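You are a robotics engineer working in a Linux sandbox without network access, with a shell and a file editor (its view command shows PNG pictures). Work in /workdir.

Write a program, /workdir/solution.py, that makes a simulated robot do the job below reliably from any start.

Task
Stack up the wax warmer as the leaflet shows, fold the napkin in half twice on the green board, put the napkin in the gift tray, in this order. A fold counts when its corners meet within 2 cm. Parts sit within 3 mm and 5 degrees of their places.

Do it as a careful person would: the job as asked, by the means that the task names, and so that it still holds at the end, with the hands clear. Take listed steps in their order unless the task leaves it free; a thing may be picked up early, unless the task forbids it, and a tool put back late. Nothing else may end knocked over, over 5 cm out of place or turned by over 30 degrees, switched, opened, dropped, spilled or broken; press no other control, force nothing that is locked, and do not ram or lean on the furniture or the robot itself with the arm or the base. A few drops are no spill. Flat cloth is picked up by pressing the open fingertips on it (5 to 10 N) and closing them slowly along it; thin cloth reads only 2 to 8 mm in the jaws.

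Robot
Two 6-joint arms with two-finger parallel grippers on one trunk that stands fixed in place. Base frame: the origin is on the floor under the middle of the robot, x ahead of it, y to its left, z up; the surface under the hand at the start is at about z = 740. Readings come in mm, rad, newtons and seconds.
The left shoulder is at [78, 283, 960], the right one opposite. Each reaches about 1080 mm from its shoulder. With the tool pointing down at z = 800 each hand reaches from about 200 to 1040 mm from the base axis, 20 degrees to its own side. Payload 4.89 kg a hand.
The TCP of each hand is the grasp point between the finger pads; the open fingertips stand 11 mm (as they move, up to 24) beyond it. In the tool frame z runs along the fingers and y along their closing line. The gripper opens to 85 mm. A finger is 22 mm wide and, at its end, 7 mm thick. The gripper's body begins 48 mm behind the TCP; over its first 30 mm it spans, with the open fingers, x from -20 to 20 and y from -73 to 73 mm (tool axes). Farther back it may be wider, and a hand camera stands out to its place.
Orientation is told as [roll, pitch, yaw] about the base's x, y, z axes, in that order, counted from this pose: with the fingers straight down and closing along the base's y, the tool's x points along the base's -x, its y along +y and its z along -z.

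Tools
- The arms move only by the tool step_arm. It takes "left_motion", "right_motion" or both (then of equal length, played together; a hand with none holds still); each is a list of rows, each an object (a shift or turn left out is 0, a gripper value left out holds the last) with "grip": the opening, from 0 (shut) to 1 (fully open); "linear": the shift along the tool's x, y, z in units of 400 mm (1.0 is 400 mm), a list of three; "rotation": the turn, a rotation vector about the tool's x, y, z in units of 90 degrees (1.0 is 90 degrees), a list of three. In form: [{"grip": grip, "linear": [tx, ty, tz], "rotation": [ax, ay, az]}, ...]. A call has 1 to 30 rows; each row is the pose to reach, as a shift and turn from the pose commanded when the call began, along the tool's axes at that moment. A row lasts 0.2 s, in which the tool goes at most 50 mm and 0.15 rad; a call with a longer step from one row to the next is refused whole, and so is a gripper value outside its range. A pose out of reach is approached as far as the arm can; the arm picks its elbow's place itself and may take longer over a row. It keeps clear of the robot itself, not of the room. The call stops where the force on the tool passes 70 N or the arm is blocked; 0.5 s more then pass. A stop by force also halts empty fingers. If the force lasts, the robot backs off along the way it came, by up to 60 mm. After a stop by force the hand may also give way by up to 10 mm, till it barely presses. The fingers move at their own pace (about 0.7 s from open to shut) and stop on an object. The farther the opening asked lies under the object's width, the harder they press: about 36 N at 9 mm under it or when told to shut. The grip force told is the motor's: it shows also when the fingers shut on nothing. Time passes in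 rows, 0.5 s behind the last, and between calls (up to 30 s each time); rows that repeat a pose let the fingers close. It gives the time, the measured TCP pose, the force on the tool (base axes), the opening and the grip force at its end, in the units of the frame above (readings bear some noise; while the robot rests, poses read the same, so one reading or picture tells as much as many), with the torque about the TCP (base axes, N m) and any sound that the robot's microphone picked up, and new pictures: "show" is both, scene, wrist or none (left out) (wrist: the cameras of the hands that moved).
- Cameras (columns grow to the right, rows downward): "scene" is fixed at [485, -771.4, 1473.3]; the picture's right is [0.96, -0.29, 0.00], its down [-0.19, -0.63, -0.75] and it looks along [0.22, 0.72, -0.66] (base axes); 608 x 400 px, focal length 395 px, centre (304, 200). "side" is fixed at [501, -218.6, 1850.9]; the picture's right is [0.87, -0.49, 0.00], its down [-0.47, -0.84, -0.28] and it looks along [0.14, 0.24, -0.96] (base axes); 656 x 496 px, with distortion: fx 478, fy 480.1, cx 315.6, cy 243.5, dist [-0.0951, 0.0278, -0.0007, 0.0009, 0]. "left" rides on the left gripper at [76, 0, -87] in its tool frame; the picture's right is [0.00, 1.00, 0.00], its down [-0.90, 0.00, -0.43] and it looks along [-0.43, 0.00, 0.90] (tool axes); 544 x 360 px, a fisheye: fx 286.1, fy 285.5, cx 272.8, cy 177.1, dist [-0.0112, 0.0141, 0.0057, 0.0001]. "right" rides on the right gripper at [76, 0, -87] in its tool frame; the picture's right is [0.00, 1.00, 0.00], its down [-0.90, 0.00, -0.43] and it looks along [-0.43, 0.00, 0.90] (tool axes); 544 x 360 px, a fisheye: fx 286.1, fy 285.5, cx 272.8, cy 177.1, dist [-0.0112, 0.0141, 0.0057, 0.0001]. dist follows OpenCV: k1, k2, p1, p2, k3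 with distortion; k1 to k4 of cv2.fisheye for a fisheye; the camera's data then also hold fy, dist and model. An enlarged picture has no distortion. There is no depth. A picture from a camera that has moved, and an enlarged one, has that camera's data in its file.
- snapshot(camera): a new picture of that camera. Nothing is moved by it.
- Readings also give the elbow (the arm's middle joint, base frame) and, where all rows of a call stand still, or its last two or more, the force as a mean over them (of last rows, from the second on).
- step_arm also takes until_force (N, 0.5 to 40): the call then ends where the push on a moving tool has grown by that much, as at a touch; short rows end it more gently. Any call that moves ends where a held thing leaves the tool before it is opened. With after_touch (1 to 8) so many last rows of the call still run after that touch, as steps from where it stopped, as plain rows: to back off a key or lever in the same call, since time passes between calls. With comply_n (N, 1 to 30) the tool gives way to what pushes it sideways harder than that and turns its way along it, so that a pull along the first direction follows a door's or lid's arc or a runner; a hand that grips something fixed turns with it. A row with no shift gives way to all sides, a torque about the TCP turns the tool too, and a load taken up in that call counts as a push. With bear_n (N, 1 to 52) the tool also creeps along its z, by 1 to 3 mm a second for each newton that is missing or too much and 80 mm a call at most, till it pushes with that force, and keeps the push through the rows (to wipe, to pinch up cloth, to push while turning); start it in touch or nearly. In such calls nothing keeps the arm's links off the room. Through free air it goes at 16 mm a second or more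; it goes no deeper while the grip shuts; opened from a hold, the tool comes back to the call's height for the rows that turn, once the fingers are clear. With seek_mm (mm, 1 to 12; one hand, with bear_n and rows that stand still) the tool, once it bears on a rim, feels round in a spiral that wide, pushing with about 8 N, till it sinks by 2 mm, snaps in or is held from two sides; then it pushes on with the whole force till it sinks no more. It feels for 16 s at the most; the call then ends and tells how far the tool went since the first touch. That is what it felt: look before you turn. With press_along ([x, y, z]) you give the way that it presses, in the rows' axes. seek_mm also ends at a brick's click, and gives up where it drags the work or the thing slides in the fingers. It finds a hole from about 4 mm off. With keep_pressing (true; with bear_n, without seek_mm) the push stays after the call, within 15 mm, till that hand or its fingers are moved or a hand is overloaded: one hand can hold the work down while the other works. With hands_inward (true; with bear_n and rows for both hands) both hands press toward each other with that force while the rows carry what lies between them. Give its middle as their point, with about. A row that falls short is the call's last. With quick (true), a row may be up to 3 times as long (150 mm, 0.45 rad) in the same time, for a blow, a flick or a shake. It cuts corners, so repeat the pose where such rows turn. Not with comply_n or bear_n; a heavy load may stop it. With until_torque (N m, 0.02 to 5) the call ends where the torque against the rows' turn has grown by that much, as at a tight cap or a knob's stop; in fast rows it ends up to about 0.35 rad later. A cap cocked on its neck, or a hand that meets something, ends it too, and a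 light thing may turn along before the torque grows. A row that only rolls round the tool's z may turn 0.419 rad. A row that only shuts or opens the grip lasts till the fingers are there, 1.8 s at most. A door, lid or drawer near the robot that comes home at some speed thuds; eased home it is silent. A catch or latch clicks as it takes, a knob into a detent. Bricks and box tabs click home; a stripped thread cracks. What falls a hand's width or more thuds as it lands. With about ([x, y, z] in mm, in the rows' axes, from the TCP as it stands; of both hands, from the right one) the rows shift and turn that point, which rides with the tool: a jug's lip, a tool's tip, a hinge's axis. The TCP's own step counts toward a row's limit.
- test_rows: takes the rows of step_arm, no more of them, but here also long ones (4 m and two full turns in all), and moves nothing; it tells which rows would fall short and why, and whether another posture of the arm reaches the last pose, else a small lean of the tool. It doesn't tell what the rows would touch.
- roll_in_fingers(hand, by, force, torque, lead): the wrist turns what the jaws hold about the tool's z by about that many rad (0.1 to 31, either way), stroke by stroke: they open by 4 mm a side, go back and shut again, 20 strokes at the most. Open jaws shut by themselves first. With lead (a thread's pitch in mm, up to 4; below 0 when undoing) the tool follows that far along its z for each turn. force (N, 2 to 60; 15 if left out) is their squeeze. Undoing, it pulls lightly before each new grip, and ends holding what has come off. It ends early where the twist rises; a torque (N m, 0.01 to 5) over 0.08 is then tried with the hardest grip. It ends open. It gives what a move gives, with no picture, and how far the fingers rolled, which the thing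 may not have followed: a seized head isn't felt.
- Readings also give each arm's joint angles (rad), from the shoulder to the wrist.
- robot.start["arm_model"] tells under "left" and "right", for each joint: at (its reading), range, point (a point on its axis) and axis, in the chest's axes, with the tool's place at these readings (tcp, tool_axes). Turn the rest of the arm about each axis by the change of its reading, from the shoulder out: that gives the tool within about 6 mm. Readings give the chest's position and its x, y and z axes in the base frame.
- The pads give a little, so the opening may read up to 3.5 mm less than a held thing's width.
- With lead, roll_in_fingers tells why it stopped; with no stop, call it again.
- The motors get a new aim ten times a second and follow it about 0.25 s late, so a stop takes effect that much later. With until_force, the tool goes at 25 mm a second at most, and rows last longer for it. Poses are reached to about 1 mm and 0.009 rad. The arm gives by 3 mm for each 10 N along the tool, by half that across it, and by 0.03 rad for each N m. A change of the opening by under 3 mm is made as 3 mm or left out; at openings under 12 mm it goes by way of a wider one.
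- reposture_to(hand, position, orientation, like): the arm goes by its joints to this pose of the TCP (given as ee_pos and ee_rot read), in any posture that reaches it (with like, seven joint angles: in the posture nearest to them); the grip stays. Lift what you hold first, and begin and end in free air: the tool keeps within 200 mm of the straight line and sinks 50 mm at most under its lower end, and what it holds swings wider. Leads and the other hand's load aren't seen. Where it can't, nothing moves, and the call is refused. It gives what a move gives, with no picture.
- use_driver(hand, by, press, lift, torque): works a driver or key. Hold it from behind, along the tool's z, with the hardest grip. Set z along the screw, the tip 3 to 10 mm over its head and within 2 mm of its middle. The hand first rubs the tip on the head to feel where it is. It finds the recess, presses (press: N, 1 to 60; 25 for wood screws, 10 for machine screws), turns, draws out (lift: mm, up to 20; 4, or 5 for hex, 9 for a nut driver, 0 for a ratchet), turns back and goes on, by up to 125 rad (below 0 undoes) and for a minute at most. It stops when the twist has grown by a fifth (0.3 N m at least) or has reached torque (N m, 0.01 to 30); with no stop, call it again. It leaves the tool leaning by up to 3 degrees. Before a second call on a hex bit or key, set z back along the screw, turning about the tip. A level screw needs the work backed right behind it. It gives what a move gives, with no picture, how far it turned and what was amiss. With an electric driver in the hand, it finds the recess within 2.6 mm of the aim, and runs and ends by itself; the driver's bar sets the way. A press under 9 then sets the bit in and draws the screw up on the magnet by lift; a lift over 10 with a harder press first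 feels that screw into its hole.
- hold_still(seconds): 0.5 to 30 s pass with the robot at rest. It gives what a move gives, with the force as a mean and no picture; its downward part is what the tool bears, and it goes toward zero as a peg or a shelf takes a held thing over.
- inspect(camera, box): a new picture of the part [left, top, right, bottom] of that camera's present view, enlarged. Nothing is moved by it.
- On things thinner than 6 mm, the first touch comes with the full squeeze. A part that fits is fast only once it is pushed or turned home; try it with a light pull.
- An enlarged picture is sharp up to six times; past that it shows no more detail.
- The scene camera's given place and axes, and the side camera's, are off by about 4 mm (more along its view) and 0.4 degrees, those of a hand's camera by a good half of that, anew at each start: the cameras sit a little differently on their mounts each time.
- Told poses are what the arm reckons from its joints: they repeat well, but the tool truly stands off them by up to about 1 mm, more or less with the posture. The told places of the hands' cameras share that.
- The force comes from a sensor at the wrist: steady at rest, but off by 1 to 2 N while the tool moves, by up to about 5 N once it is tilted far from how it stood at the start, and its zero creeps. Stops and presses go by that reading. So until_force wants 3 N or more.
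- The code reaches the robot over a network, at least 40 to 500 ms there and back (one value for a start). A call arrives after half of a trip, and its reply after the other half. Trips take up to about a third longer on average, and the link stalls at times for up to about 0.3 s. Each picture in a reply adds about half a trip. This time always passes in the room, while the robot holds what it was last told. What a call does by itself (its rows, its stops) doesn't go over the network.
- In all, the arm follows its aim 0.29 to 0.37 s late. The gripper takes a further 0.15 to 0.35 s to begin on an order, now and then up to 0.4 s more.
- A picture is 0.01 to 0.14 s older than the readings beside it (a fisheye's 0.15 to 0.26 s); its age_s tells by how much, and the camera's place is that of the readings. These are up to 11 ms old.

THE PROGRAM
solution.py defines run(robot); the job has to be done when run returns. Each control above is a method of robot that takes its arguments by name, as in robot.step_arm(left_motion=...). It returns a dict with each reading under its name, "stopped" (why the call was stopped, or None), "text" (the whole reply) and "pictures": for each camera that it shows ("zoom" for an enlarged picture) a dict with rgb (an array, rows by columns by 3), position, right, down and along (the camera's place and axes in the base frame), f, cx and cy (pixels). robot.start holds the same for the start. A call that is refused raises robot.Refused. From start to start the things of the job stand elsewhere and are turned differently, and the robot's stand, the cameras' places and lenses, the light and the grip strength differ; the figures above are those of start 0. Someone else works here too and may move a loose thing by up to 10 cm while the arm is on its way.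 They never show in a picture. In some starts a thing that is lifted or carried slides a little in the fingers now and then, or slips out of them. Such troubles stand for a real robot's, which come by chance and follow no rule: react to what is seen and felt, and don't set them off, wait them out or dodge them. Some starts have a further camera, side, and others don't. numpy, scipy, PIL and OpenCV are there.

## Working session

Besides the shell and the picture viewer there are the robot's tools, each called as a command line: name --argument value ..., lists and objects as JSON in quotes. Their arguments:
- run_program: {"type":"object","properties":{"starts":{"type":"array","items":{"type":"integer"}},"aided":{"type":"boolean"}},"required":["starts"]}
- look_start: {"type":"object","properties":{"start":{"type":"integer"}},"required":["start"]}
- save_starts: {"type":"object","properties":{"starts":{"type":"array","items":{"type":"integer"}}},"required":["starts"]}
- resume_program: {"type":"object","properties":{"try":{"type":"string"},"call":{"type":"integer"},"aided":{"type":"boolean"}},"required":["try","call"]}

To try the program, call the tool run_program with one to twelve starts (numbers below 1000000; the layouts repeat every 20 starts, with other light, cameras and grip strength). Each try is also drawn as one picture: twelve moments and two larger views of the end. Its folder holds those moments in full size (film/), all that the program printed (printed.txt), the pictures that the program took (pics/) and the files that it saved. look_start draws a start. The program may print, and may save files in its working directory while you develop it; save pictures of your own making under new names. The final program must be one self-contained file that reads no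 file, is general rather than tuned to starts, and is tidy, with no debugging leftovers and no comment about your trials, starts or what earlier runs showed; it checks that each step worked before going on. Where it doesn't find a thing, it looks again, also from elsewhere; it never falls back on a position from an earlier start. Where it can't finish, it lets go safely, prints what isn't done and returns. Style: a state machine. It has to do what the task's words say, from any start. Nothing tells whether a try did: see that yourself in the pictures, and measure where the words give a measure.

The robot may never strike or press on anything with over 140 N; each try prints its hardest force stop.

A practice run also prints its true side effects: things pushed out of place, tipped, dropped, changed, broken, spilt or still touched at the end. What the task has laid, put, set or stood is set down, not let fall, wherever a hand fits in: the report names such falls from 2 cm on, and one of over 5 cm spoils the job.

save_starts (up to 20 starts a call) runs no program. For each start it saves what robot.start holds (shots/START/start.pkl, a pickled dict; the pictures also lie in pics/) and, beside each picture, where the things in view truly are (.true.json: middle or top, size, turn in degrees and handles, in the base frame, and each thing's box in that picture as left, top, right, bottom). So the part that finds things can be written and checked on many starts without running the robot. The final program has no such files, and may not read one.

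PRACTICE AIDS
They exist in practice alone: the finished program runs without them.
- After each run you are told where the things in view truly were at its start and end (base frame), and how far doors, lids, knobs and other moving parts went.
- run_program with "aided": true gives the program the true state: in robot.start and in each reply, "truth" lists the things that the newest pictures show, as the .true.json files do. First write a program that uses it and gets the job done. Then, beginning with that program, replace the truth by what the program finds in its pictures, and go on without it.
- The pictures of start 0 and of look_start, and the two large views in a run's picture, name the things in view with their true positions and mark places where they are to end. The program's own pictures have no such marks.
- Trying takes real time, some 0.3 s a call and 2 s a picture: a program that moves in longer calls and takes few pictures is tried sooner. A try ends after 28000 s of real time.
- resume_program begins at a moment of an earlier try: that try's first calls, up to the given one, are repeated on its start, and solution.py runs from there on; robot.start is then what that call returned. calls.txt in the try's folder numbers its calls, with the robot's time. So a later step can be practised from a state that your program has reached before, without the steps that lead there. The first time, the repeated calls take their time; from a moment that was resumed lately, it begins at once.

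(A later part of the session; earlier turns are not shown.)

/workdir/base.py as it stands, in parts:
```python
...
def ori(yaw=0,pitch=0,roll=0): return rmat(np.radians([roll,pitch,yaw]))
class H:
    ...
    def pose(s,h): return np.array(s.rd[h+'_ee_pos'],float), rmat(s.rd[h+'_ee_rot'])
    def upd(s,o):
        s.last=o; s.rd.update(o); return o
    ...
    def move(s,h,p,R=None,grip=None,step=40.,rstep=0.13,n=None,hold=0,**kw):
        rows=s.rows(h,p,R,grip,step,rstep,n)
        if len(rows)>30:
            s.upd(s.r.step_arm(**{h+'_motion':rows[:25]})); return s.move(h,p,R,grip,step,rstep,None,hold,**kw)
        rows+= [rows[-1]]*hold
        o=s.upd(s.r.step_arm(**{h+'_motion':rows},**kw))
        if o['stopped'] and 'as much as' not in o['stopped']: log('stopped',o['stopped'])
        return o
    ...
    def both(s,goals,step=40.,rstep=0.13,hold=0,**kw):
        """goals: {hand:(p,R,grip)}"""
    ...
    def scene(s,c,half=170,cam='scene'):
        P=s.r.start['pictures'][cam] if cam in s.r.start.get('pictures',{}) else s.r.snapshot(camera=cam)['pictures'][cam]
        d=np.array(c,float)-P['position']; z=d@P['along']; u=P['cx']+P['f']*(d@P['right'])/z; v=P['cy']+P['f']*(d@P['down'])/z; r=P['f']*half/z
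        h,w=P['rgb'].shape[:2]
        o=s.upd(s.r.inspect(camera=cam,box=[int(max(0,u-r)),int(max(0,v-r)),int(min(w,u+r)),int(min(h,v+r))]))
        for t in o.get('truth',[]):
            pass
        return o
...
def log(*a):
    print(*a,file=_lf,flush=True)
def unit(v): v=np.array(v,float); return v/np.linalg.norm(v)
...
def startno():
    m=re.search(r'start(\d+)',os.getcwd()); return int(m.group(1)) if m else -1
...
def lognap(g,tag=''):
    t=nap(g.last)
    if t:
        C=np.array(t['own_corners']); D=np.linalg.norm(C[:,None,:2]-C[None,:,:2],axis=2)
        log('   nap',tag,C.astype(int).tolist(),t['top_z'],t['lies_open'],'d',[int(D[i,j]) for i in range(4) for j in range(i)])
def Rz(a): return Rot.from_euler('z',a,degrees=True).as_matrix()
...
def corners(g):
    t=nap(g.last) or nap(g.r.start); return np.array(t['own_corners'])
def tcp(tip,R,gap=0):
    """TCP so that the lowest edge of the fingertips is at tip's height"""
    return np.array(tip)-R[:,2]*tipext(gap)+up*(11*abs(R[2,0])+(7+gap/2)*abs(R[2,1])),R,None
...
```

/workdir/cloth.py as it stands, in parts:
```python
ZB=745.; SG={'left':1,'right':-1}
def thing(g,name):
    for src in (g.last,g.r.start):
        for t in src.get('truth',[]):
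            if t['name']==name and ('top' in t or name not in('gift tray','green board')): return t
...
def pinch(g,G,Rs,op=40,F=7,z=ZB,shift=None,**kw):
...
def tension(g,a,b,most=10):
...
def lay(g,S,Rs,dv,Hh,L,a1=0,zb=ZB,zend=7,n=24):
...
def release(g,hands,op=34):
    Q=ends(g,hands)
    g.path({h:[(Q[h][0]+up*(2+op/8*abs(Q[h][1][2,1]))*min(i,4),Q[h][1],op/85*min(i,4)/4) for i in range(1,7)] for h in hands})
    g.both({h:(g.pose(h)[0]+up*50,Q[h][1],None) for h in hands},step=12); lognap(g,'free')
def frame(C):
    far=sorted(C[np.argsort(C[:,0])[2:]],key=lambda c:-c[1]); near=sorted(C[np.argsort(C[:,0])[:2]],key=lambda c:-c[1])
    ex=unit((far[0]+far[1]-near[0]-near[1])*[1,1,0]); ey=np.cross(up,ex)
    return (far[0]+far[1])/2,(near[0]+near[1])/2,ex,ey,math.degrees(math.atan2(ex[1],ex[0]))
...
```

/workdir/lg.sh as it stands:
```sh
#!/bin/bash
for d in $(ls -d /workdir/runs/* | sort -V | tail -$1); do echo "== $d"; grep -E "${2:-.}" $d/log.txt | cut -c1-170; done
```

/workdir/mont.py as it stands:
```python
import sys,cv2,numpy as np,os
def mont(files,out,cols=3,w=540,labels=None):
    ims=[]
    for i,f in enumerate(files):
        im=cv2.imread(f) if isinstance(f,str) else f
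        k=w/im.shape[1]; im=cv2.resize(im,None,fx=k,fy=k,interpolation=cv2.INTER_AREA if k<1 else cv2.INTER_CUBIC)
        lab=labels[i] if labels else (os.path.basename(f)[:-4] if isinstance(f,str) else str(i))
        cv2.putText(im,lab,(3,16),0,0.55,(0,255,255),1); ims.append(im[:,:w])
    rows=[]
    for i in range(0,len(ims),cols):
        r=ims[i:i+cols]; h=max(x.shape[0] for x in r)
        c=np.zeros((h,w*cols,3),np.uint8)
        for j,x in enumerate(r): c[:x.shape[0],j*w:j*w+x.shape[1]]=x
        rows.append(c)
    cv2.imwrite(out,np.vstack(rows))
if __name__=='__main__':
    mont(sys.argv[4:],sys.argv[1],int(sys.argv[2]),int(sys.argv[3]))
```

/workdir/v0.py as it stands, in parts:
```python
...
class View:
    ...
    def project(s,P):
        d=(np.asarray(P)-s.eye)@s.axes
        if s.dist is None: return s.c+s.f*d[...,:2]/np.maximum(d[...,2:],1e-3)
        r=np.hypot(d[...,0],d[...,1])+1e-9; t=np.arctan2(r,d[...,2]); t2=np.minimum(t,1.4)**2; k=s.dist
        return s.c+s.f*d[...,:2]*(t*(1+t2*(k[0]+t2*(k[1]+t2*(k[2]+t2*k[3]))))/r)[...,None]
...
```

```bash
cd /workdir && python3 - <<'EOF'
s=open('cloth.py').read()
s=s[:s.index('def frame(C)')]
s+='''
D=[]
def look(g,h,tag):
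    g.upd(g.r.hold_still(seconds=.5)); g.upd(g.r.snapshot(camera=h)); P=dict(g.last['pictures'][h]); P['rgb']=cv2.imencode('.png',P['rgb'])[1]
    D.append(dict(tag=tag,pic=P,pose=g.pose(h),gap=g.rd[h+'_finger_gap'],truth={t['name']:t for t in g.last.get('truth',[])},hand=h)); pickle.dump(D,open('data.pkl','wb'))
def rel(g,tag,ex,order):
    C=corners(g)[order]; ey=np.cross(up,ex); d=C-C[0]
    log('REL',tag,[(int(round(x@ex)),int(round(x@ey))) for x in d[1:]],'max',int(np.linalg.norm(C[:,None,:2]-C[None,:,:2],axis=2).max()))
def job(g,B,Tr,tyaw,P):
    g.both({'right':(B+[-20,-20,240],ori(0,10),1),'left':([560,400,1000],ori(0),1)}); look(g,'right','open')
    C=corners(g); fi=sorted(np.argsort(C[:,0])[2:],key=lambda i:-C[i,1]); ni=sorted(np.argsort(C[:,0])[:2],key=lambda i:-C[i,1])
    far=C[fi]; near=C[ni]; order=[fi[0],ni[0],fi[1],ni[1]]
    l,r=(far[0]+near[0])/2,(far[1]+near[1])/2; ey=unit((l-r)*[1,1,0]); ex=np.cross(ey,up); yaw=math.degrees(math.atan2(ex[1],ex[0]))
    G={'left':l-ey*15-ex*P['b1'],'right':r+ey*15-ex*P['b1']}; Hh=145
    Rs={h:ori(yaw+90) for h in G}; w=np.linalg.norm(G['left']-G['right'])/2
    g.both({h:tcp(G[h]+up*130,Rs[h]) for h in G})
    G=pinch(g,G,Rs); log('GAP1',[g.rd[h+'_finger_gap'] for h in G])
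    g.both({h:tcp(G[h]+up*Hh,Rs[h]) for h in G},step=12); lognap(g,'hang')
    ex=np.array([1.,0,0]); ey=np.array([0,1.,0]); S={h:np.array([B[0]+45,B[1]-10+w*SG[h],ZB]) for h in G}; Rs={h:ori(90) for h in G}
    lay(g,S,Rs,-ex,Hh,150); release(g,G)
    g.both({'right':(B+[-20,-20,240],ori(0,10),1),'left':(B+[-150,330,280],ori(0),1)}); look(g,'right','strip')
    C=corners(g)[order]; log('F1',np.round(C[1]-C[0])[:2],np.round(C[3]-C[2])[:2])
    l=(C[0]+C[1])/2; r=(C[2]+C[3])/2; ey=unit((l-r)*[1,1,0]); ex=np.cross(ey,up); yaw=math.degrees(math.atan2(ex[1],ex[0]))
    m=(l+r)/2+ey*P['b2']; edge=min((C[0]+C[2])@ex,(C[1]+C[3])@ex)/2-m@ex
    fh,nh=('left','right') if B[1]>0 else ('right','left')
    G={fh:m+ex*(edge-P['fi']),nh:m-ex*(139-P['ni'])}; Rs={fh:ori(yaw),nh:ori(yaw,-P['t'])}
    g.both({h:tcp(G[h]+up*160+ey*(SG[h]*200 if h==nh else 0),Rs[h]) for h in G})
    g.both({h:tcp(G[h]+up*110,Rs[h])[:2]+(P['op']/85,) for h in G})
    G=pinch(g,G,Rs,op=P['op'],F=P['F'],z=ZB+2); log('GAP2',[g.rd[h+'_finger_gap'] for h in G]); Hh=147
    g.both({h:tcp(G[h]+up*Hh,Rs[h]) for h in G},step=12); rel(g,'hang',ex,order); lognap(g,'hang')
    d=tension(g,fh,nh) if P['ten'] else 0*ex
    g.scene(m+up*70,130)
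    S={h:G[h]+ey*55+d*(1 if h==fh else -1) for h in G}
    lay(g,S,Rs,-ey,Hh,150,zend=10,a1=P['a2']); release(g,G)
    q=(S['left']+S['right'])/2-ey*150
    g.both({h:tcp(G[h]+up*170+ey*SG[h]*170,Rs[h]) for h in G})
    g.both({'left':(B+[-200,330,280],ori(0),1),'right':(q+[0,70,170],ori(0),1)}); look(g,'right','quarter'); rel(g,'F2',ex,order)
    C=corners(g); q=q+ey*((C.mean(0)-q)@ey-138); Rs={'right':ori(yaw)}
    G=pinch(g,{'right':q+ey*P['cin']},Rs,op=P['cop'],z=ZB+6); q=G['right']; q[2]=ZB; Hh=150; log('GAP3',g.rd['right_finger_gap'])
    g.move('right',tcp(q+up*(Hh+20),Rs['right'])[0],step=12); rel(g,'hang3',ex,order)
    dv=Rz(tyaw)@np.array([0,1.,0]); S=Tr+dv*70; Rs={'right':ori(tyaw)}
    g.move('right',*tcp(S+up*(Hh+20),Rs['right']),step=15)
    lay(g,{'right':S},Rs,-dv,Hh-5,135,zend=12,a1=P['a3']); release(g,['right'])
    g.move('right',Tr+[0,0,170],ori(0),grip=1); look(g,'right','end'); rel(g,'END',ex,order)
'''
open('cloth.py','w').write(s)
EOF
cat > solution.py <<'EOF'
exec(open('/workdir/base.py').read()); exec(open('/workdir/cloth.py').read())
def run(robot):
    g=H(robot); v=startno()//20
    P=dict(b1=2,fi=15,ni=18,t=33,op=[40,48][v%2],F=8,b2=-5,ten=v//2%2,a2=0,cin=10,cop=45,a3=0); log(P)
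    B=np.array(thing(g,'green board')['top']); T=thing(g,'gift tray')
    job(g,B,np.array(T['top']),T['yaw']+90,P)
EOF
```

```text
(no output)
```

run_program --starts '[201,222,245,267]' --aided true

```text
start 201: the program ran to its end; ended at 142 s after 60 calls; force stops 0; side effects: none; picture: runs/017_start201/film.png
truly, at the start (base frame, mm): warmer foot middle [736.0, 329.0, 750.0], turned 72.0 degrees; tealight cup middle [767.0, 620.0, 749.0], turned 41.0 degrees; tealight middle [591.0, 537.0, 756.0], turned -24.0 degrees; warmer sleeve middle [611.0, 356.0, 775.0], turned 21.0 degrees; copper collar middle [894.0, 340.0, 749.0], turned 63.0 degrees; melting dish middle [899.0, 557.0, 750.0], turned 68.0 degrees; wax tart middle [640.0, 441.0, 748.0], turned -170.0 degrees; pierced dome middle [812.0, 477.0, 760.0], turned 91.0 degrees; napkin middle [730.0, 75.0, 744.0], its own corners [[581.0, 217.0, 745.0], [587.0, -64.0, 745.0], [871.0, -62.0, 745.0], [864.0, 219.0, 745.0]], 100% lying open; green board top [710.0, 80.0, 744.0], turned -90.0 degrees; gift tray top [674.0, -235.0, 745.0], turned -93.0 degrees; gift tray middle [674.0, -235.0, 751.0], turned -93.0 degrees
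truly, at the end (base frame, mm): warmer foot middle [736.0, 329.0, 750.0], turned 72.0 degrees; tealight cup middle [767.0, 620.0, 749.0], turned 41.0 degrees; tealight middle [591.0, 537.0, 756.0], turned -24.0 degrees; warmer sleeve middle [611.0, 356.0, 775.0], turned 21.0 degrees; copper collar middle [894.0, 340.0, 749.0], turned 63.0 degrees; melting dish middle [899.0, 557.0, 750.0], turned 68.0 degrees; wax tart middle [640.0, 441.0, 748.0], turned -170.0 degrees; pierced dome middle [812.0, 477.0, 760.0], turned 91.0 degrees; napkin middle [662.0, -219.0, 753.0], its own corners [[649.0, -87.0, 753.0], [606.0, -132.0, 742.0], [744.0, -185.0, 746.0], [753.0, -189.0, 746.0]], 37% lying open; green board top [710.0, 80.0, 744.0], turned -90.0 degrees; gift tray top [674.0, -235.0, 745.0], turned -93.0 degrees; gift tray middle [674.0, -235.0, 751.0], turned -93.0 degrees

start 222: the program ran to its end; ended at 141 s after 59 calls; force stops 0; side effects: none; picture: runs/017_start222/film.png
truly, at the start (base frame, mm): warmer foot middle [743.0, 181.0, 750.0], turned 16.0 degrees; tealight cup middle [598.0, 156.0, 749.0], turned 165.0 degrees; tealight middle [848.0, 404.0, 756.0], turned -18.0 degrees; warmer sleeve middle [710.0, 287.0, 775.0], turned -91.0 degrees; copper collar middle [896.0, 222.0, 749.0], turned 101.0 degrees; melting dish middle [928.0, 312.0, 750.0], turned 38.0 degrees; wax tart middle [628.0, 260.0, 748.0], turned 148.0 degrees; pierced dome middle [624.0, 411.0, 760.0], turned 13.0 degrees; napkin middle [749.0, -82.0, 744.0], its own corners [[588.0, 46.0, 745.0], [619.0, -233.0, 745.0], [902.0, -206.0, 745.0], [870.0, 74.0, 745.0]], 100% lying open; green board top [760.0, -70.0, 744.0], turned -90.0 degrees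; gift tray top [684.0, -377.0, 745.0], turned -92.0 degrees; gift tray middle [684.0, -377.0, 751.0], turned -92.0 degrees; wax tablet middle [755.0, 670.0, 789.0], turned -82.0 degrees
truly, at the end (base frame, mm): warmer foot middle [743.0, 181.0, 750.0], turned 16.0 degrees; tealight cup middle [598.0, 156.0, 749.0], turned 165.0 degrees; tealight middle [848.0, 404.0, 756.0], turned -18.0 degrees; warmer sleeve middle [710.0, 287.0, 775.0], turned -91.0 degrees; copper collar middle [896.0, 222.0, 749.0], turned 101.0 degrees; melting dish middle [928.0, 312.0, 750.0], turned 38.0 degrees; wax tart middle [628.0, 260.0, 748.0], turned 148.0 degrees; pierced dome middle [624.0, 411.0, 760.0], turned 13.0 degrees; napkin middle [670.0, -366.0, 757.0], its own corners [[619.0, -229.0, 751.0], [627.0, -261.0, 758.0], [765.0, -366.0, 746.0], [766.0, -327.0, 746.0]], 34% lying open; green board top [760.0, -70.0, 744.0], turned -90.0 degrees; gift tray top [684.0, -377.0, 745.0], turned -92.0 degrees; gift tray middle [684.0, -377.0, 751.0], turned -92.0 degrees

start 245: the program ran to its end; ended at 145 s after 55 calls; force stops 0; side effects: none; picture: runs/017_start245/film.png
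truly, at the start (base frame, mm): warmer foot middle [593.0, 191.0, 750.0], turned -23.0 degrees; tealight cup middle [488.0, 136.0, 749.0], turned 76.0 degrees; tealight middle [547.0, 314.0, 756.0], turned 45.0 degrees; warmer sleeve middle [652.0, 431.0, 775.0], turned 28.0 degrees; copper collar middle [773.0, 224.0, 749.0], turned -44.0 degrees; melting dish middle [819.0, 115.0, 750.0], turned -3.0 degrees; wax tart middle [730.0, 115.0, 748.0], turned -89.0 degrees; pierced dome middle [810.0, 401.0, 760.0], turned -162.0 degrees; napkin middle [630.0, -131.0, 744.0], its own corners [[488.0, 18.0, 745.0], [481.0, -263.0, 745.0], [764.0, -275.0, 745.0], [771.0, 6.0, 745.0]], 100% lying open; green board top [660.0, -120.0, 744.0], turned -90.0 degrees; gift tray top [609.0, -428.0, 745.0], turned -96.0 degrees; gift tray middle [609.0, -428.0, 751.0], turned -96.0 degrees; wax tablet middle [655.0, 620.0, 789.0], turned -82.0 degrees; folded class t-shirt middle [702.0, 627.0, 771.0], turned -89.0 degrees
truly, at the end (base frame, mm): warmer foot middle [593.0, 191.0, 750.0], turned -23.0 degrees; tealight cup middle [488.0, 136.0, 749.0], turned 76.0 degrees; tealight middle [547.0, 314.0, 756.0], turned 45.0 degrees; warmer sleeve middle [652.0, 431.0, 775.0], turned 28.0 degrees; copper collar middle [773.0, 224.0, 749.0], turned -44.0 degrees; melting dish middle [819.0, 115.0, 750.0], turned -3.0 degrees; wax tart middle [730.0, 115.0, 748.0], turned -89.0 degrees; pierced dome middle [810.0, 401.0, 760.0], turned -162.0 degrees; napkin middle [595.0, -408.0, 760.0], its own corners [[564.0, -271.0, 745.0], [577.0, -311.0, 761.0], [668.0, -428.0, 748.0], [644.0, -371.0, 747.0]], 29% lying open; green board top [660.0, -120.0, 744.0], turned -90.0 degrees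; gift tray top [609.0, -428.0, 745.0], turned -96.0 degrees; gift tray middle [609.0, -428.0, 751.0], turned -96.0 degrees

start 267: the program ran to its end; ended at 131 s after 56 calls; force stops 0; side effects: none; picture: runs/017_start267/film.png
truly, at the start (base frame, mm): warmer foot middle [636.0, 286.0, 750.0], turned -152.0 degrees; tealight cup middle [746.0, 153.0, 749.0], turned -97.0 degrees; tealight middle [785.0, 236.0, 756.0], turned 50.0 degrees; warmer sleeve middle [760.0, 330.0, 775.0], turned -53.0 degrees; copper collar middle [746.0, 481.0, 749.0], turned 53.0 degrees; melting dish middle [876.0, 267.0, 750.0], turned 101.0 degrees; wax tart middle [632.0, 447.0, 748.0], turned -145.0 degrees; pierced dome middle [875.0, 364.0, 760.0], turned 10.0 degrees; napkin middle [780.0, -79.0, 744.0], its own corners [[626.0, 58.0, 745.0], [642.0, -222.0, 745.0], [925.0, -212.0, 745.0], [909.0, 69.0, 745.0]], 100% lying open; green board top [760.0, -70.0, 744.0], turned -90.0 degrees; gift tray top [787.0, -393.0, 745.0], turned -84.0 degrees; gift tray middle [787.0, -393.0, 751.0], turned -84.0 degrees; wax tablet middle [755.0, 670.0, 789.0], turned -82.0 degrees; folded class t-shirt middle [802.0, 677.0, 771.0], turned -89.0 degrees; folded class t-shirt middle [794.0, 669.0, 750.0], turned -91.0 degrees
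truly, at the end (base frame, mm): warmer foot middle [636.0, 286.0, 750.0], turned -152.0 degrees; tealight cup middle [746.0, 153.0, 749.0], turned -97.0 degrees; tealight middle [785.0, 236.0, 756.0], turned 50.0 degrees; warmer sleeve middle [760.0, 330.0, 775.0], turned -53.0 degrees; copper collar middle [746.0, 481.0, 749.0], turned 53.0 degrees; melting dish middle [876.0, 267.0, 750.0], turned 101.0 degrees; wax tart middle [632.0, 447.0, 748.0], turned -145.0 degrees; pierced dome middle [875.0, 364.0, 760.0], turned 10.0 degrees; napkin middle [763.0, -373.0, 757.0], its own corners [[706.0, -240.0, 746.0], [679.0, -294.0, 759.0], [865.0, -374.0, 756.0], [821.0, -328.0, 746.0]], 33% lying open; green board top [760.0, -70.0, 744.0], turned -90.0 degrees; gift tray top [787.0, -393.0, 745.0], turned -84.0 degrees; gift tray middle [787.0, -393.0, 751.0], turned -84.0 degrees
```

```bash
cd /workdir && ./lg.sh 4 "b1|GAP|REL|F1|stopped|tension"; python3 mont.py view/a.png 4 440 $(for d in runs/017*; do ls $d/pics/*.png | grep -v /000_ | tail -4; done)
```

```text
== /workdir/runs/017_start201
{'b1': 2, 'fi': 15, 'ni': 18, 't': 33, 'op': 40, 'F': 8, 'b2': -5, 'ten': 1, 'a2': 0, 'cin': 10, 'cop': 45, 'a3': 0}
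GAP1 [2.0, 2.0]
F1 [-2.  3.] [-5.  2.]
GAP2 [1.7, 4.3]
REL hang [(-17, 7), (-2, -6), (-46, -31)] max 56
tension 10 -0.9 1.8
REL F2 [(-37, 22), (-3, -20), (-79, -17)] max 81
GAP3 1.7
REL hang3 [(-54, 33), (-5, -31), (-100, -23)] max 102
REL END [(-103, 103), (-9, 4), (-146, 59)] max 157
== /workdir/runs/017_start222
{'b1': 2, 'fi': 15, 'ni': 18, 't': 33, 'op': 48, 'F': 8, 'b2': -5, 'ten': 1, 'a2': 0, 'cin': 10, 'cop': 45, 'a3': 0}
GAP1 [2.0, 2.0]
F1 [-3.  4.] [-6.  3.]
GAP2 [9.2, 2.0]
REL hang [(-79, 62), (2, -25), (-85, -23)] max 118
tension 6 1.3 3.0
REL F2 [(-126, 51), (-13, -28), (-119, -65)] max 137
GAP3 2.0
REL hang3 [(-49, 28), (-3, -16), (-70, -108)] max 137
REL END [(-146, 100), (-1, -39), (-138, 68)] max 200
== /workdir/runs/017_start245
{'b1': 2, 'fi': 15, 'ni': 18, 't': 33, 'op': 40, 'F': 8, 'b2': -5, 'ten': 0, 'a2': 0, 'cin': 10, 'cop': 45, 'a3': 0}
GAP1 [2.0, 2.0]
F1 [-16.   8.] [-7.  8.]
GAP2 [1.7, 7.5]
REL hang [(-100, 21), (-17, -22), (-115, -84)] max 142
REL F2 [(-123, -17), (-22, -17), (-106, -58)] max 124
GAP3 7.1
REL hang3 [(-74, 57), (-2, -12), (-78, -28)] max 100
REL END [(-75, 104), (21, -58), (-64, 63)] max 188
== /workdir/runs/017_start267
{'b1': 2, 'fi': 15, 'ni': 18, 't': 33, 'op': 48, 'F': 8, 'b2': -5, 'ten': 0, 'a2': 0, 'cin': 10, 'cop': 45, 'a3': 0}
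GAP1 [5.1, 1.9]
F1 [4. 2.] [-5.  2.]
GAP2 [10.8, 6.8]
REL hang [(-23, 26), (2, 3), (-65, -40)] max 80
REL F2 [(-47, -2), (7, -45), (-78, -73)] max 106
GAP3 6.8
REL hang3 [(-6, 90), (32, 0), (-26, -49)] max 140
REL END [(-114, 89), (44, -46), (-142, 35)] max 207
```

View /workdir/view/a.png

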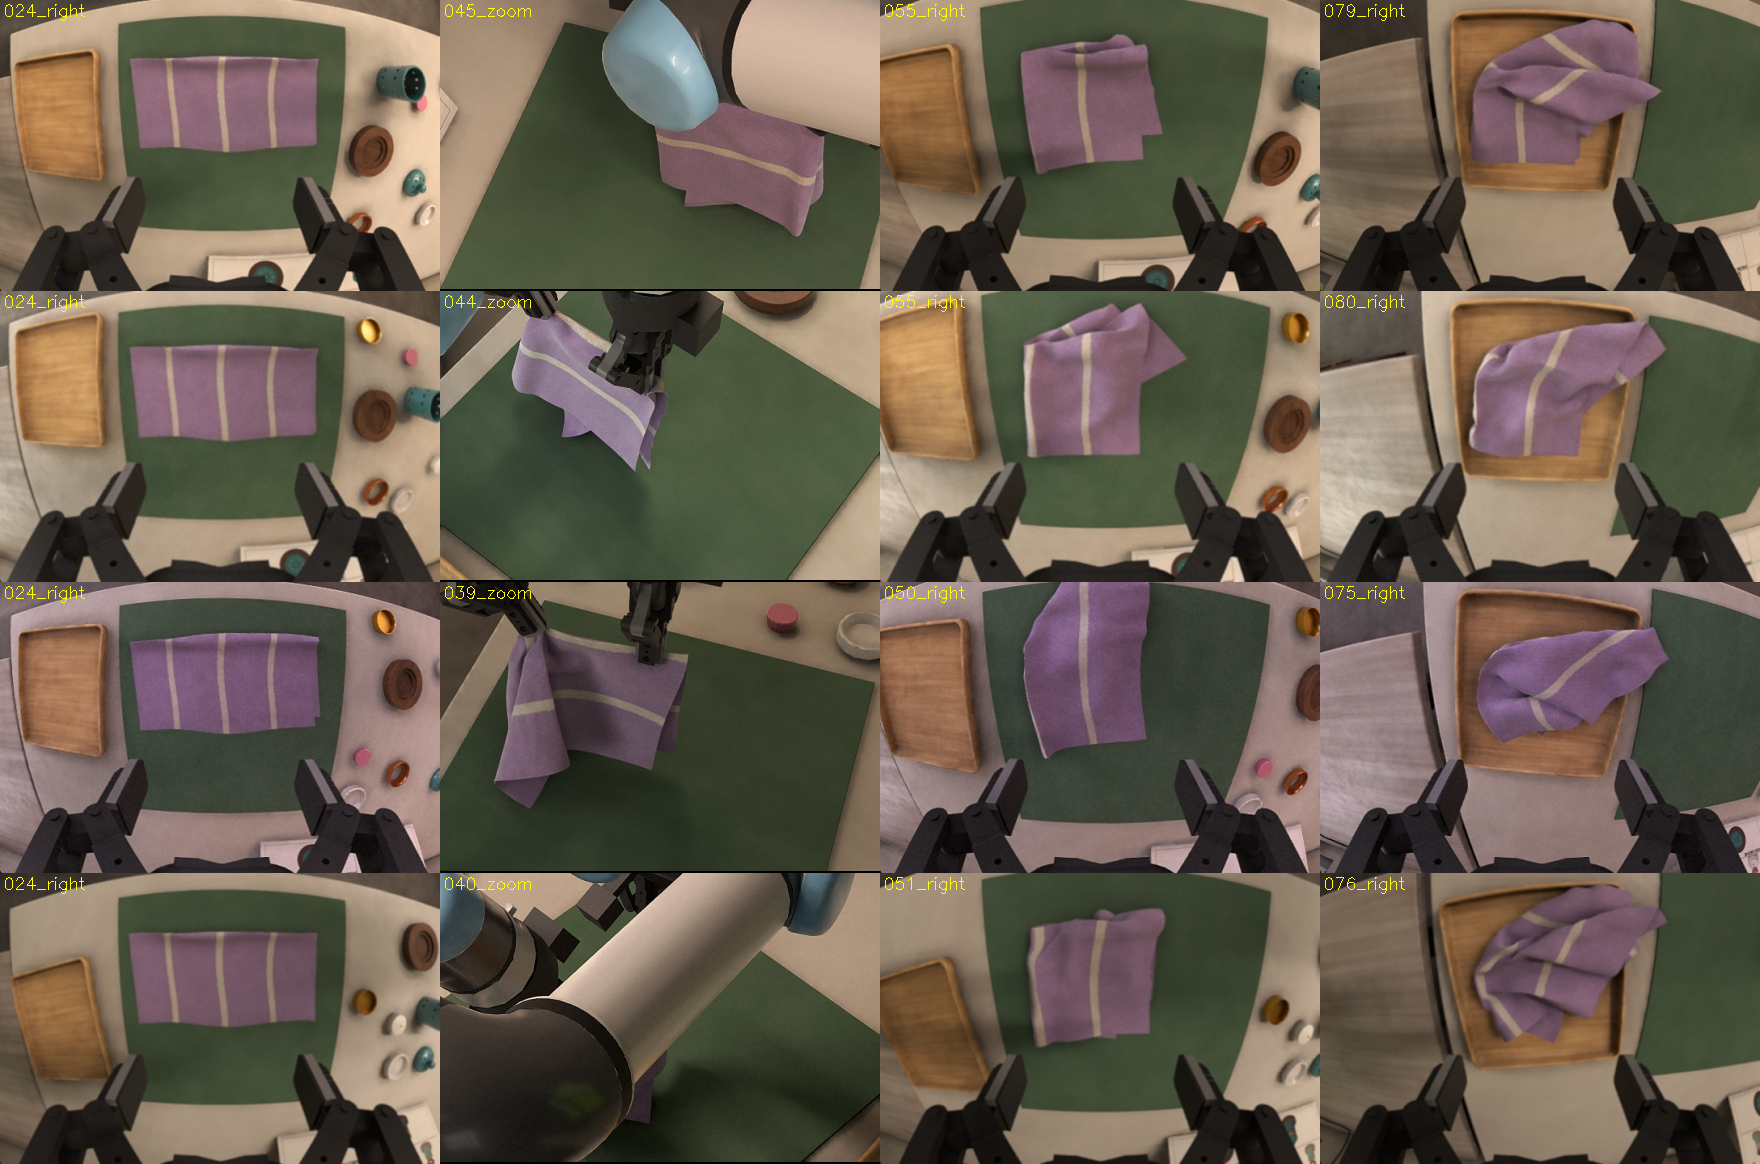

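```bash
cd /workdir && cat runs/009_start2/solution.py | cut -c1-220; grep -hE "above|bear|shut|press" runs/009_start*/log.txt runs/010_start*/log.txt runs/017_start201/log.txt | cut -c1-170
```

```text
exec(open('/workdir/base.py').read())
def run(robot):
    g=H(robot)
    v=startno()//20
    P=[dict(a1=0,op=40,side=15,d=-1),dict(a1=30,op=40,side=15,d=-1),dict(a1=30,op=50,side=45,d=-1)][v%3]; log(P)
    C=corners(g); cen=C.mean(0)
    far=sorted(C[np.argsort(C[:,0])[2:]],key=lambda c:-c[1]); near=sorted(C[np.argsort(C[:,0])[:2]],key=lambda c:-c[1])
    ex=unit(far[0]+far[1]-near[0]-near[1]); ey=np.cross([0,0,1],ex); yaw=math.degrees(math.atan2(ex[1],ex[0]))
    op=P['op']/85; ins=P['side']; sg={'left':1,'right':-1}
    G={'left':(far[0]+near[0])/2-ey*ins,'right':(far[1]+near[1])/2+ey*ins}
    Rb=ori(yaw+90); d=P['d']
    def at(tip,a): return tcp(tip,about(ey,a*d)@Rb)
    g.both({h:at(G[h]+up*50,0)[:2]+(op,) for h in G})
    g.both({h:at(G[h]+up*5,0) for h in G}); g.st('above')
    g.grip(G,[op]*6,bear_n=7); g.st('bear')
    gaps=list(np.arange(P['op']-4,11,-4))+[6,0,0,0]
    g.grip(G,np.array(gaps)/85,bear_n=7,show='wrist'); g.st('shut'); lognap(g)
    Hh=145
    g.both({h:at(G[h]+up*Hh,0) for h in G},step=12); g.st('up'); g.scene(cen+[0,0,50],160); lognap(g)
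    S={h:G[h]-d*ex*55 for h in G}
    g.both({h:at(S[h]+up*Hh,0) for h in G},step=10,hold=3)
    def arc(a,b,n):
        W={}
        for h in G:
            W[h]=[]
            for t in np.linspace(a,b,n+1)[1:]:
                q=S[h]+d*ex*np.interp(t,[0,.3,1],[0,45,150]); q[2]=745+np.interp(t,[0,.3,1],[Hh,105,7])
                W[h].append(at(q,P['a1']*t))
        return W
    for a,b in [(0,.5),(.5,1)]:
        g.path(arc(a,b,int((b-a)*24))); g.st('arc'); g.scene(cen+[0,0,50],160); lognap(g)
    Q={h:g.pose(h) for h in G}
    g.path({h:[(Q[h][0]+up*2*min(i,4),Q[h][1],.4*min(i,4)/4) for i in range(1,7)] for h in G},show='wrist'); lognap(g)
    g.both({h:(g.pose(h)[0]-Q[h][1][:,2]*60,Q[h][1],None) for h in G},step=10)
    g.both({h:(g.pose(h)[0]+up*150,Rb,None) for h in G})
    g.both({'left':(cen+[-100,400,300],ori(90),1),'right':(cen+[-10,0,150],ori(0),1)}); robot.snapshot(camera='right'); lognap(g)
above 4.5 ('l', [730.2, 44.9, 773.8], [0.5, -0.4, 0.0], 40.5, 0.1) ('r', [758.1, -204.6, 774.0], [-0.3, 0.5, 0.3], 40.0, 0.1)
bear 6.5 ('l', [730.6, 45.0, 767.1], [-0.6, 0.0, 7.0], 40.7, 1.4) ('r', [758.4, -204.2, 767.4], [-1.3, -0.4, 7.0], 40.0, 0.9)
shut 16.4 ('l', [730.3, 45.0, 768.8], [0.3, -1.2, 7.4], 2.0, 42.9) ('r', [759.2, -204.6, 768.9], [-0.1, 1.7, 5.7], 2.0, 42.8)
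above 4.7 ('l', [730.7, 45.4, 773.7], [-0.1, 0.0, 0.4], 40.4, 0.1) ('r', [759.3, -204.0, 775.2], [0.2, -0.5, 0.5], 40.4, 0.1)
bear 6.6 ('l', [731.1, 45.3, 767.9], [-1.4, 1.1, 6.3], 40.4, 0.5) ('r', [759.4, -204.3, 767.4], [-0.5, -0.8, 6.4], 40.4, 0.1)
shut 14.9 ('l', [731.2, 45.2, 769.4], [0.5, 0.0, 7.1], 1.9, 31.1) ('r', [758.9, -204.4, 768.9], [-1.0, -1.1, 6.4], 1.9, 9.9)
above 4.6 ('l', [733.4, 15.3, 774.2], [0.6, -0.4, -0.3], 50.4, 0.1) ('r', [756.7, -174.6, 774.1], [-1.0, -0.2, 0.8], 50.4, 0.0)
bear 6.6 ('l', [733.5, 15.3, 765.8], [-1.3, 2.0, 8.2], 50.9, 2.3) ('r', [756.7, -174.5, 765.4], [-1.3, -0.4, 9.9], 50.9, 1.5)
shut 12.9 ('l', [733.4, 14.5, 769.3], [0.5, -2.5, 7.0], 1.9, 40.0) ('r', [757.0, -173.4, 769.0], [-1.4, 2.7, 7.1], 1.9, 40.1)
above 4.4 ('l', [729.8, 44.8, 775.5], [0.5, -0.8, 0.4], 40.5, 0.1) ('r', [758.3, -205.0, 776.0], [0.0, -0.1, 0.7], 40.0, 0.0)
bear 6.4 ('l', [730.5, 44.9, 767.0], [-1.3, 0.1, 7.3], 40.7, 1.2) ('r', [758.3, -204.4, 767.4], [-1.0, 0.1, 7.1], 40.0, 1.1)
shut 17.3 ('l', [730.4, 45.1, 768.7], [0.5, -1.5, 6.8], 2.4, 5.7) ('r', [759.1, -204.6, 769.0], [-1.2, 0.3, 7.7], 2.0, 43.0)
above 41.6 ('r', [763.6, -70.1, 777.9], [-0.3, 0.2, -0.2], 40.5, 0.0) ('l', [642.6, -69.8, 780.0], [1.0, -0.7, 0.9], 40.0, 0.0)
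bear 43.6 ('r', [764.0, -70.4, 767.8], [-0.3, 0.8, 7.1], 40.7, 0.7) ('l', [650.6, -70.0, 769.2], [0.1, -0.2, 5.3], 40.0, 0.7)
shut 54.0 ('r', [764.0, -70.3, 769.6], [1.6, -0.3, 7.2], 3.5, 12.7) ('l', [651.2, -70.4, 770.8], [1.3, -0.9, 9.4], 6.4, 25.9)
above 4.3 ('l', [730.6, 45.0, 775.2], [0.1, -0.3, -0.1], 40.4, 0.1) ('r', [759.4, -204.6, 775.7], [0.2, -0.4, 0.8], 40.4, 0.1)
bear 6.2 ('l', [731.4, 44.7, 767.8], [-2.0, 0.9, 7.8], 40.8, 0.6) ('r', [759.0, -204.6, 767.3], [-1.3, 0.0, 8.3], 40.8, 0.2)
shut 10.0 ('l', [730.8, 45.1, 769.4], [-0.3, -0.1, 5.9], 1.9, 31.1) ('r', [758.9, -204.4, 768.9], [-2.1, -1.2, 6.4], 1.9, 30.3)
above 33.8 ('r', [770.3, -68.4, 778.2], [0.3, -1.7, 0.7], 50.4, 0.1) ('l', [643.4, -69.7, 778.8], [0.6, 0.2, 0.5], 50.4, 0.1)
bear 35.7 ('r', [768.8, -68.6, 766.8], [0.5, -0.9, 5.8], 50.4, 0.4) ('l', [649.1, -70.1, 768.7], [-1.2, 0.1, 8.2], 50.9, 1.5)
shut 41.8 ('r', [768.9, -68.8, 770.0], [0.3, -0.2, 7.8], 1.9, 31.2) ('l', [649.2, -70.9, 771.6], [1.1, -2.2, 10.5], 9.6, 30.9)
above 4.3 ('l', [730.9, 45.5, 775.3], [0.8, 0.0, -0.5], 40.0, 0.1) ('r', [758.7, -205.1, 775.4], [0.0, 0.5, -0.5], 40.0, 0.0)
bear 6.2 ('l', [731.3, 45.3, 767.6], [-1.6, 0.9, 8.7], 40.3, 1.8) ('r', [758.5, -204.9, 767.1], [-1.8, -0.1, 8.3], 40.3, 1.3)
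shut 14.8 ('l', [730.8, 44.6, 769.4], [-0.8, 1.5, 6.7], 2.4, 5.0) ('r', [759.2, -204.6, 769.0], [-1.4, -0.1, 5.6], 2.4, 6.2)
above 38.4 ('r', [764.5, -68.2, 776.5], [-0.2, 0.0, -0.5], 49.6, 0.0) ('l', [646.8, -70.2, 778.6], [3.1, -2.1, -1.1], 50.4, 0.0)
bear 40.4 ('r', [765.0, -68.1, 766.2], [-2.1, -0.4, 10.1], 50.4, 1.9) ('l', [658.3, -70.4, 768.1], [0.0, -2.3, 9.8], 50.9, 1.7)
shut 49.7 ('r', [765.6, -67.2, 770.0], [-0.9, 0.9, 6.8], 7.7, 20.1) ('l', [658.2, -69.9, 770.7], [3.6, -1.9, 11.0], 6.7, 18.9)
above 10.3 ('l', [720.6, 202.5, 775.3], [0.4, 0.0, 0.5], 40.3, 0.2) ('r', [727.4, -47.5, 775.0], [-1.1, -0.5, 0.8], 39.9, 0.1)
press 2 {'left': 6.4, 'right': 5.8}
bear 15.9 ('l', [720.7, 202.4, 767.5], [-0.9, 0.6, 6.9], 40.9, 0.2) ('r', [727.7, -47.6, 767.3], [-1.5, -0.9, 6.6], 39.9, 0.5)
shut 25.8 ('l', [721.2, 202.6, 769.4], [1.7, -0.6, 5.5], 2.0, 38.3) ('r', [727.5, -47.1, 769.1], [-1.6, -0.5, 6.3], 2.0, 37.0)
above 54.2 ('l', [710.9, 67.5, 776.2], [0.6, 0.7, 0.8], 40.3, 0.1) ('r', [593.9, 66.1, 779.4], [-1.7, -1.7, 1.2], 40.3, 0.1)
press 3 {'left': 8.299999999999999, 'right': 8.4}
bear 61.6 ('l', [711.3, 67.2, 768.0], [-1.4, 0.8, 9.1], 40.3, 0.8) ('r', [593.7, 66.4, 769.2], [-1.7, -1.9, 9.6], 40.9, 1.4)
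shut 70.6 ('l', [711.5, 67.7, 769.7], [1.0, 1.5, 8.6], 1.7, 38.0) ('r', [593.3, 66.3, 770.7], [-1.7, -2.1, 9.5], 4.3, 4.7)
above 103.8 ('r', [661.0, -34.4, 780.9], [-0.5, 0.3, -0.1], 45.2, 0.1)
press 5 {'right': 6.8}
bear 114.9 ('r', [661.2, -34.0, 767.3], [-0.3, 0.1, 6.7], 45.5, 0.5)
shut 119.8 ('r', [661.6, -34.0, 769.9], [-2.0, -0.8, 6.5], 1.7, 38.1)
```

```bash
cd /workdir && python3 - <<'EOF'
s=open('cloth.py').read()
s=s[:s.index('def job(')]
s+='''
exec(open('/workdir/v0.py').read())
def edge_at(g,h,p,d,yaw):
    """where purple ends along d near p, from two opposite yaws"""
    out=[]; e=np.cross(up,d)
    for y in (yaw+90,yaw-90):
        g.move(h,p+up*75,ori(y),grip=1); look(g,h,'edge'); v=View(g.last['pictures'][h],g.pose(h),85)
        s=np.arange(-40,40,.25); uv=v.project(p+s[:,None,None]*d+np.array([-24,-20,-16,-12,12,16,20,24.])[:,None]*e).astype(np.float32)
        L=np.log(cv2.remap(v.rgb,uv,None,cv2.INTER_LINEAR)+8.).mean(1); b=L[:,2]+L[:,0]-2*L[:,1]
        out.append(s[np.nonzero(b>(b[:20].mean()+b[-20:].mean())/2)[0][-1]])
    log('edge',out); return p+d*np.mean(out)
def fold1(g,B,P):
    C=corners(g); fi=sorted(np.argsort(C[:,0])[2:],key=lambda i:-C[i,1]); ni=sorted(np.argsort(C[:,0])[:2],key=lambda i:-C[i,1])
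    far=C[fi]; near=C[ni]; order=[fi[0],ni[0],fi[1],ni[1]]
    l,r=(far[0]+near[0])/2,(far[1]+near[1])/2; ey=unit((l-r)*[1,1,0]); ex=np.cross(ey,up); yaw=math.degrees(math.atan2(ex[1],ex[0]))
    G={'left':l-ey*15+ex*P['b1'],'right':r+ey*15+ex*P['b1']}; Hh=145+P['b1']
    Rs={h:ori(yaw+90) for h in G}; w=np.linalg.norm(G['left']-G['right'])/2
    g.both({h:tcp(G[h]+up*130,Rs[h]) for h in G})
    G=pinch(g,G,Rs); log('GAP1',[g.rd[h+'_finger_gap'] for h in G])
    g.both({h:tcp(G[h]+up*Hh,Rs[h]) for h in G},step=12); lognap(g,'hang')
    ex=np.array([1.,0,0]); S={h:np.array([B[0]+45,B[1]-10+w*SG[h],ZB]) for h in G}; Rs={h:ori(90) for h in G}
    lay(g,S,Rs,-ex,Hh,150); release(g,G)
    g.both({'right':(B+[-150,-330,280],ori(0),1),'left':(B+[-150,330,280],ori(0),1)},show='scene')
    return order
def fold2(g,B,P,order):
    fh,nh=('left','right') if B[1]>0 else ('right','left')
    g.move(fh,B+[-20,0,240],ori(0,10)); look(g,fh,'strip')
    C=corners(g)[order]; log('F1',np.round(C[1]-C[0])[:2],np.round(C[3]-C[2])[:2])
    l=(C[0]+C[1])/2; r=(C[2]+C[3])/2; ey=unit((l-r)*[1,1,0]); ex=np.cross(ey,up); yaw=math.degrees(math.atan2(ex[1],ex[0]))
    m=(l+r)/2+ey*P['b2']; m[2]=746; E=edge_at(g,fh,m,ex,yaw)
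    G={fh:E-ex*P['fi'],nh:m-ex*(139-P['ni'])}; Rs={fh:ori(yaw,P['ft'])@Rz(P['fy']*SG[fh]),nh:ori(yaw,-P['t']+P['ft'])}
    g.both({h:tcp(G[h]+up*160+ey*(SG[h]*200 if h==nh else 0),Rs[h]) for h in G})
    g.both({h:tcp(G[h]+up*110,Rs[h])[:2]+(P['op']/85,) for h in G})
    G=pinch(g,G,Rs,op=P['op'],F=P['F'],z=ZB+2,show='wrist'); log('GAP2',fh,[g.rd[h+'_finger_gap'] for h in G]); Hh=147
    g.both({h:tcp(G[h]+up*Hh,Rs[h]) for h in G},step=12); rel(g,'hang',ex,order); lognap(g,'hang')
    d=tension(g,fh,nh) if P['ten'] else 0*ex
    g.scene(m+up*70-ex*60,130)
    S={h:G[h]+ey*55+d*(1 if h==fh else -1) for h in G}
    lay(g,S,Rs,-ey,Hh,150,zend=10,a1=P['a2']); release(g,G)
    q=(S['left']+S['right'])/2-ey*150
    g.both({h:tcp(G[h]+up*170+ey*SG[h]*170,Rs[h]) for h in G})
    g.both({'left':(B+[-200,330,280],ori(0),1),'right':(q+[0,70,170],ori(0),1)}); look(g,'right','quarter'); rel(g,'F2',ex,order)
    return q,ex,ey,yaw
def carry(g,Tr,tyaw,q,ex,ey,yaw,P,order):
    C=corners(g); q=q+ey*((C.mean(0)-q)@ey-138); Rs={'right':ori(yaw)}; q[2]=747; q=edge_at(g,'right',q,-ey,yaw)
    G=pinch(g,{'right':q+ey*P['cin']},Rs,op=P['cop'],z=ZB+6); q=G['right']; q[2]=ZB; Hh=150; log('GAP3',g.rd['right_finger_gap'])
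    g.move('right',tcp(q+up*(Hh+20),Rs['right'])[0],step=12); rel(g,'hang3',ex,order)
    dv=Rz(tyaw)@np.array([0,1.,0]); S=Tr+dv*70; Rs={'right':ori(tyaw)}
    g.move('right',*tcp(S+up*(Hh+20),Rs['right']),step=15)
    lay(g,{'right':S},Rs,-dv,Hh-5,135,zend=12,a1=P['a3']); release(g,['right'])
    g.move('right',Tr+[0,0,170],ori(0),grip=1); look(g,'right','end'); rel(g,'END',ex,order)
'''
open('cloth.py','w').write(s)
EOF
cat > solution.py <<'EOF'
exec(open('/workdir/base.py').read()); exec(open('/workdir/cloth.py').read())
def run(robot):
    g=H(robot); v=startno()//20%6
    P=dict(b1=5,fi=5,ni=18,t=33,op=36,F=7,b2=0,ten=0,a2=0,cin=8,cop=45,a3=0,ft=0,fy=0)
    P.update([dict(),dict(fi=0),dict(fi=-4,ft=-10),dict(b1=0,fy=90,fi=11,op=36,t=38),dict(b1=0,F=22,fi=13),dict(b1=0,fy=40,fi=6,op=40,t=38)][v]); log(P)
    B=np.array(thing(g,'green board')['top']); T=thing(g,'gift tray')
    order=fold1(g,B,P); fold2(g,B,P,order)
EOF
```

```text
(no output)
```

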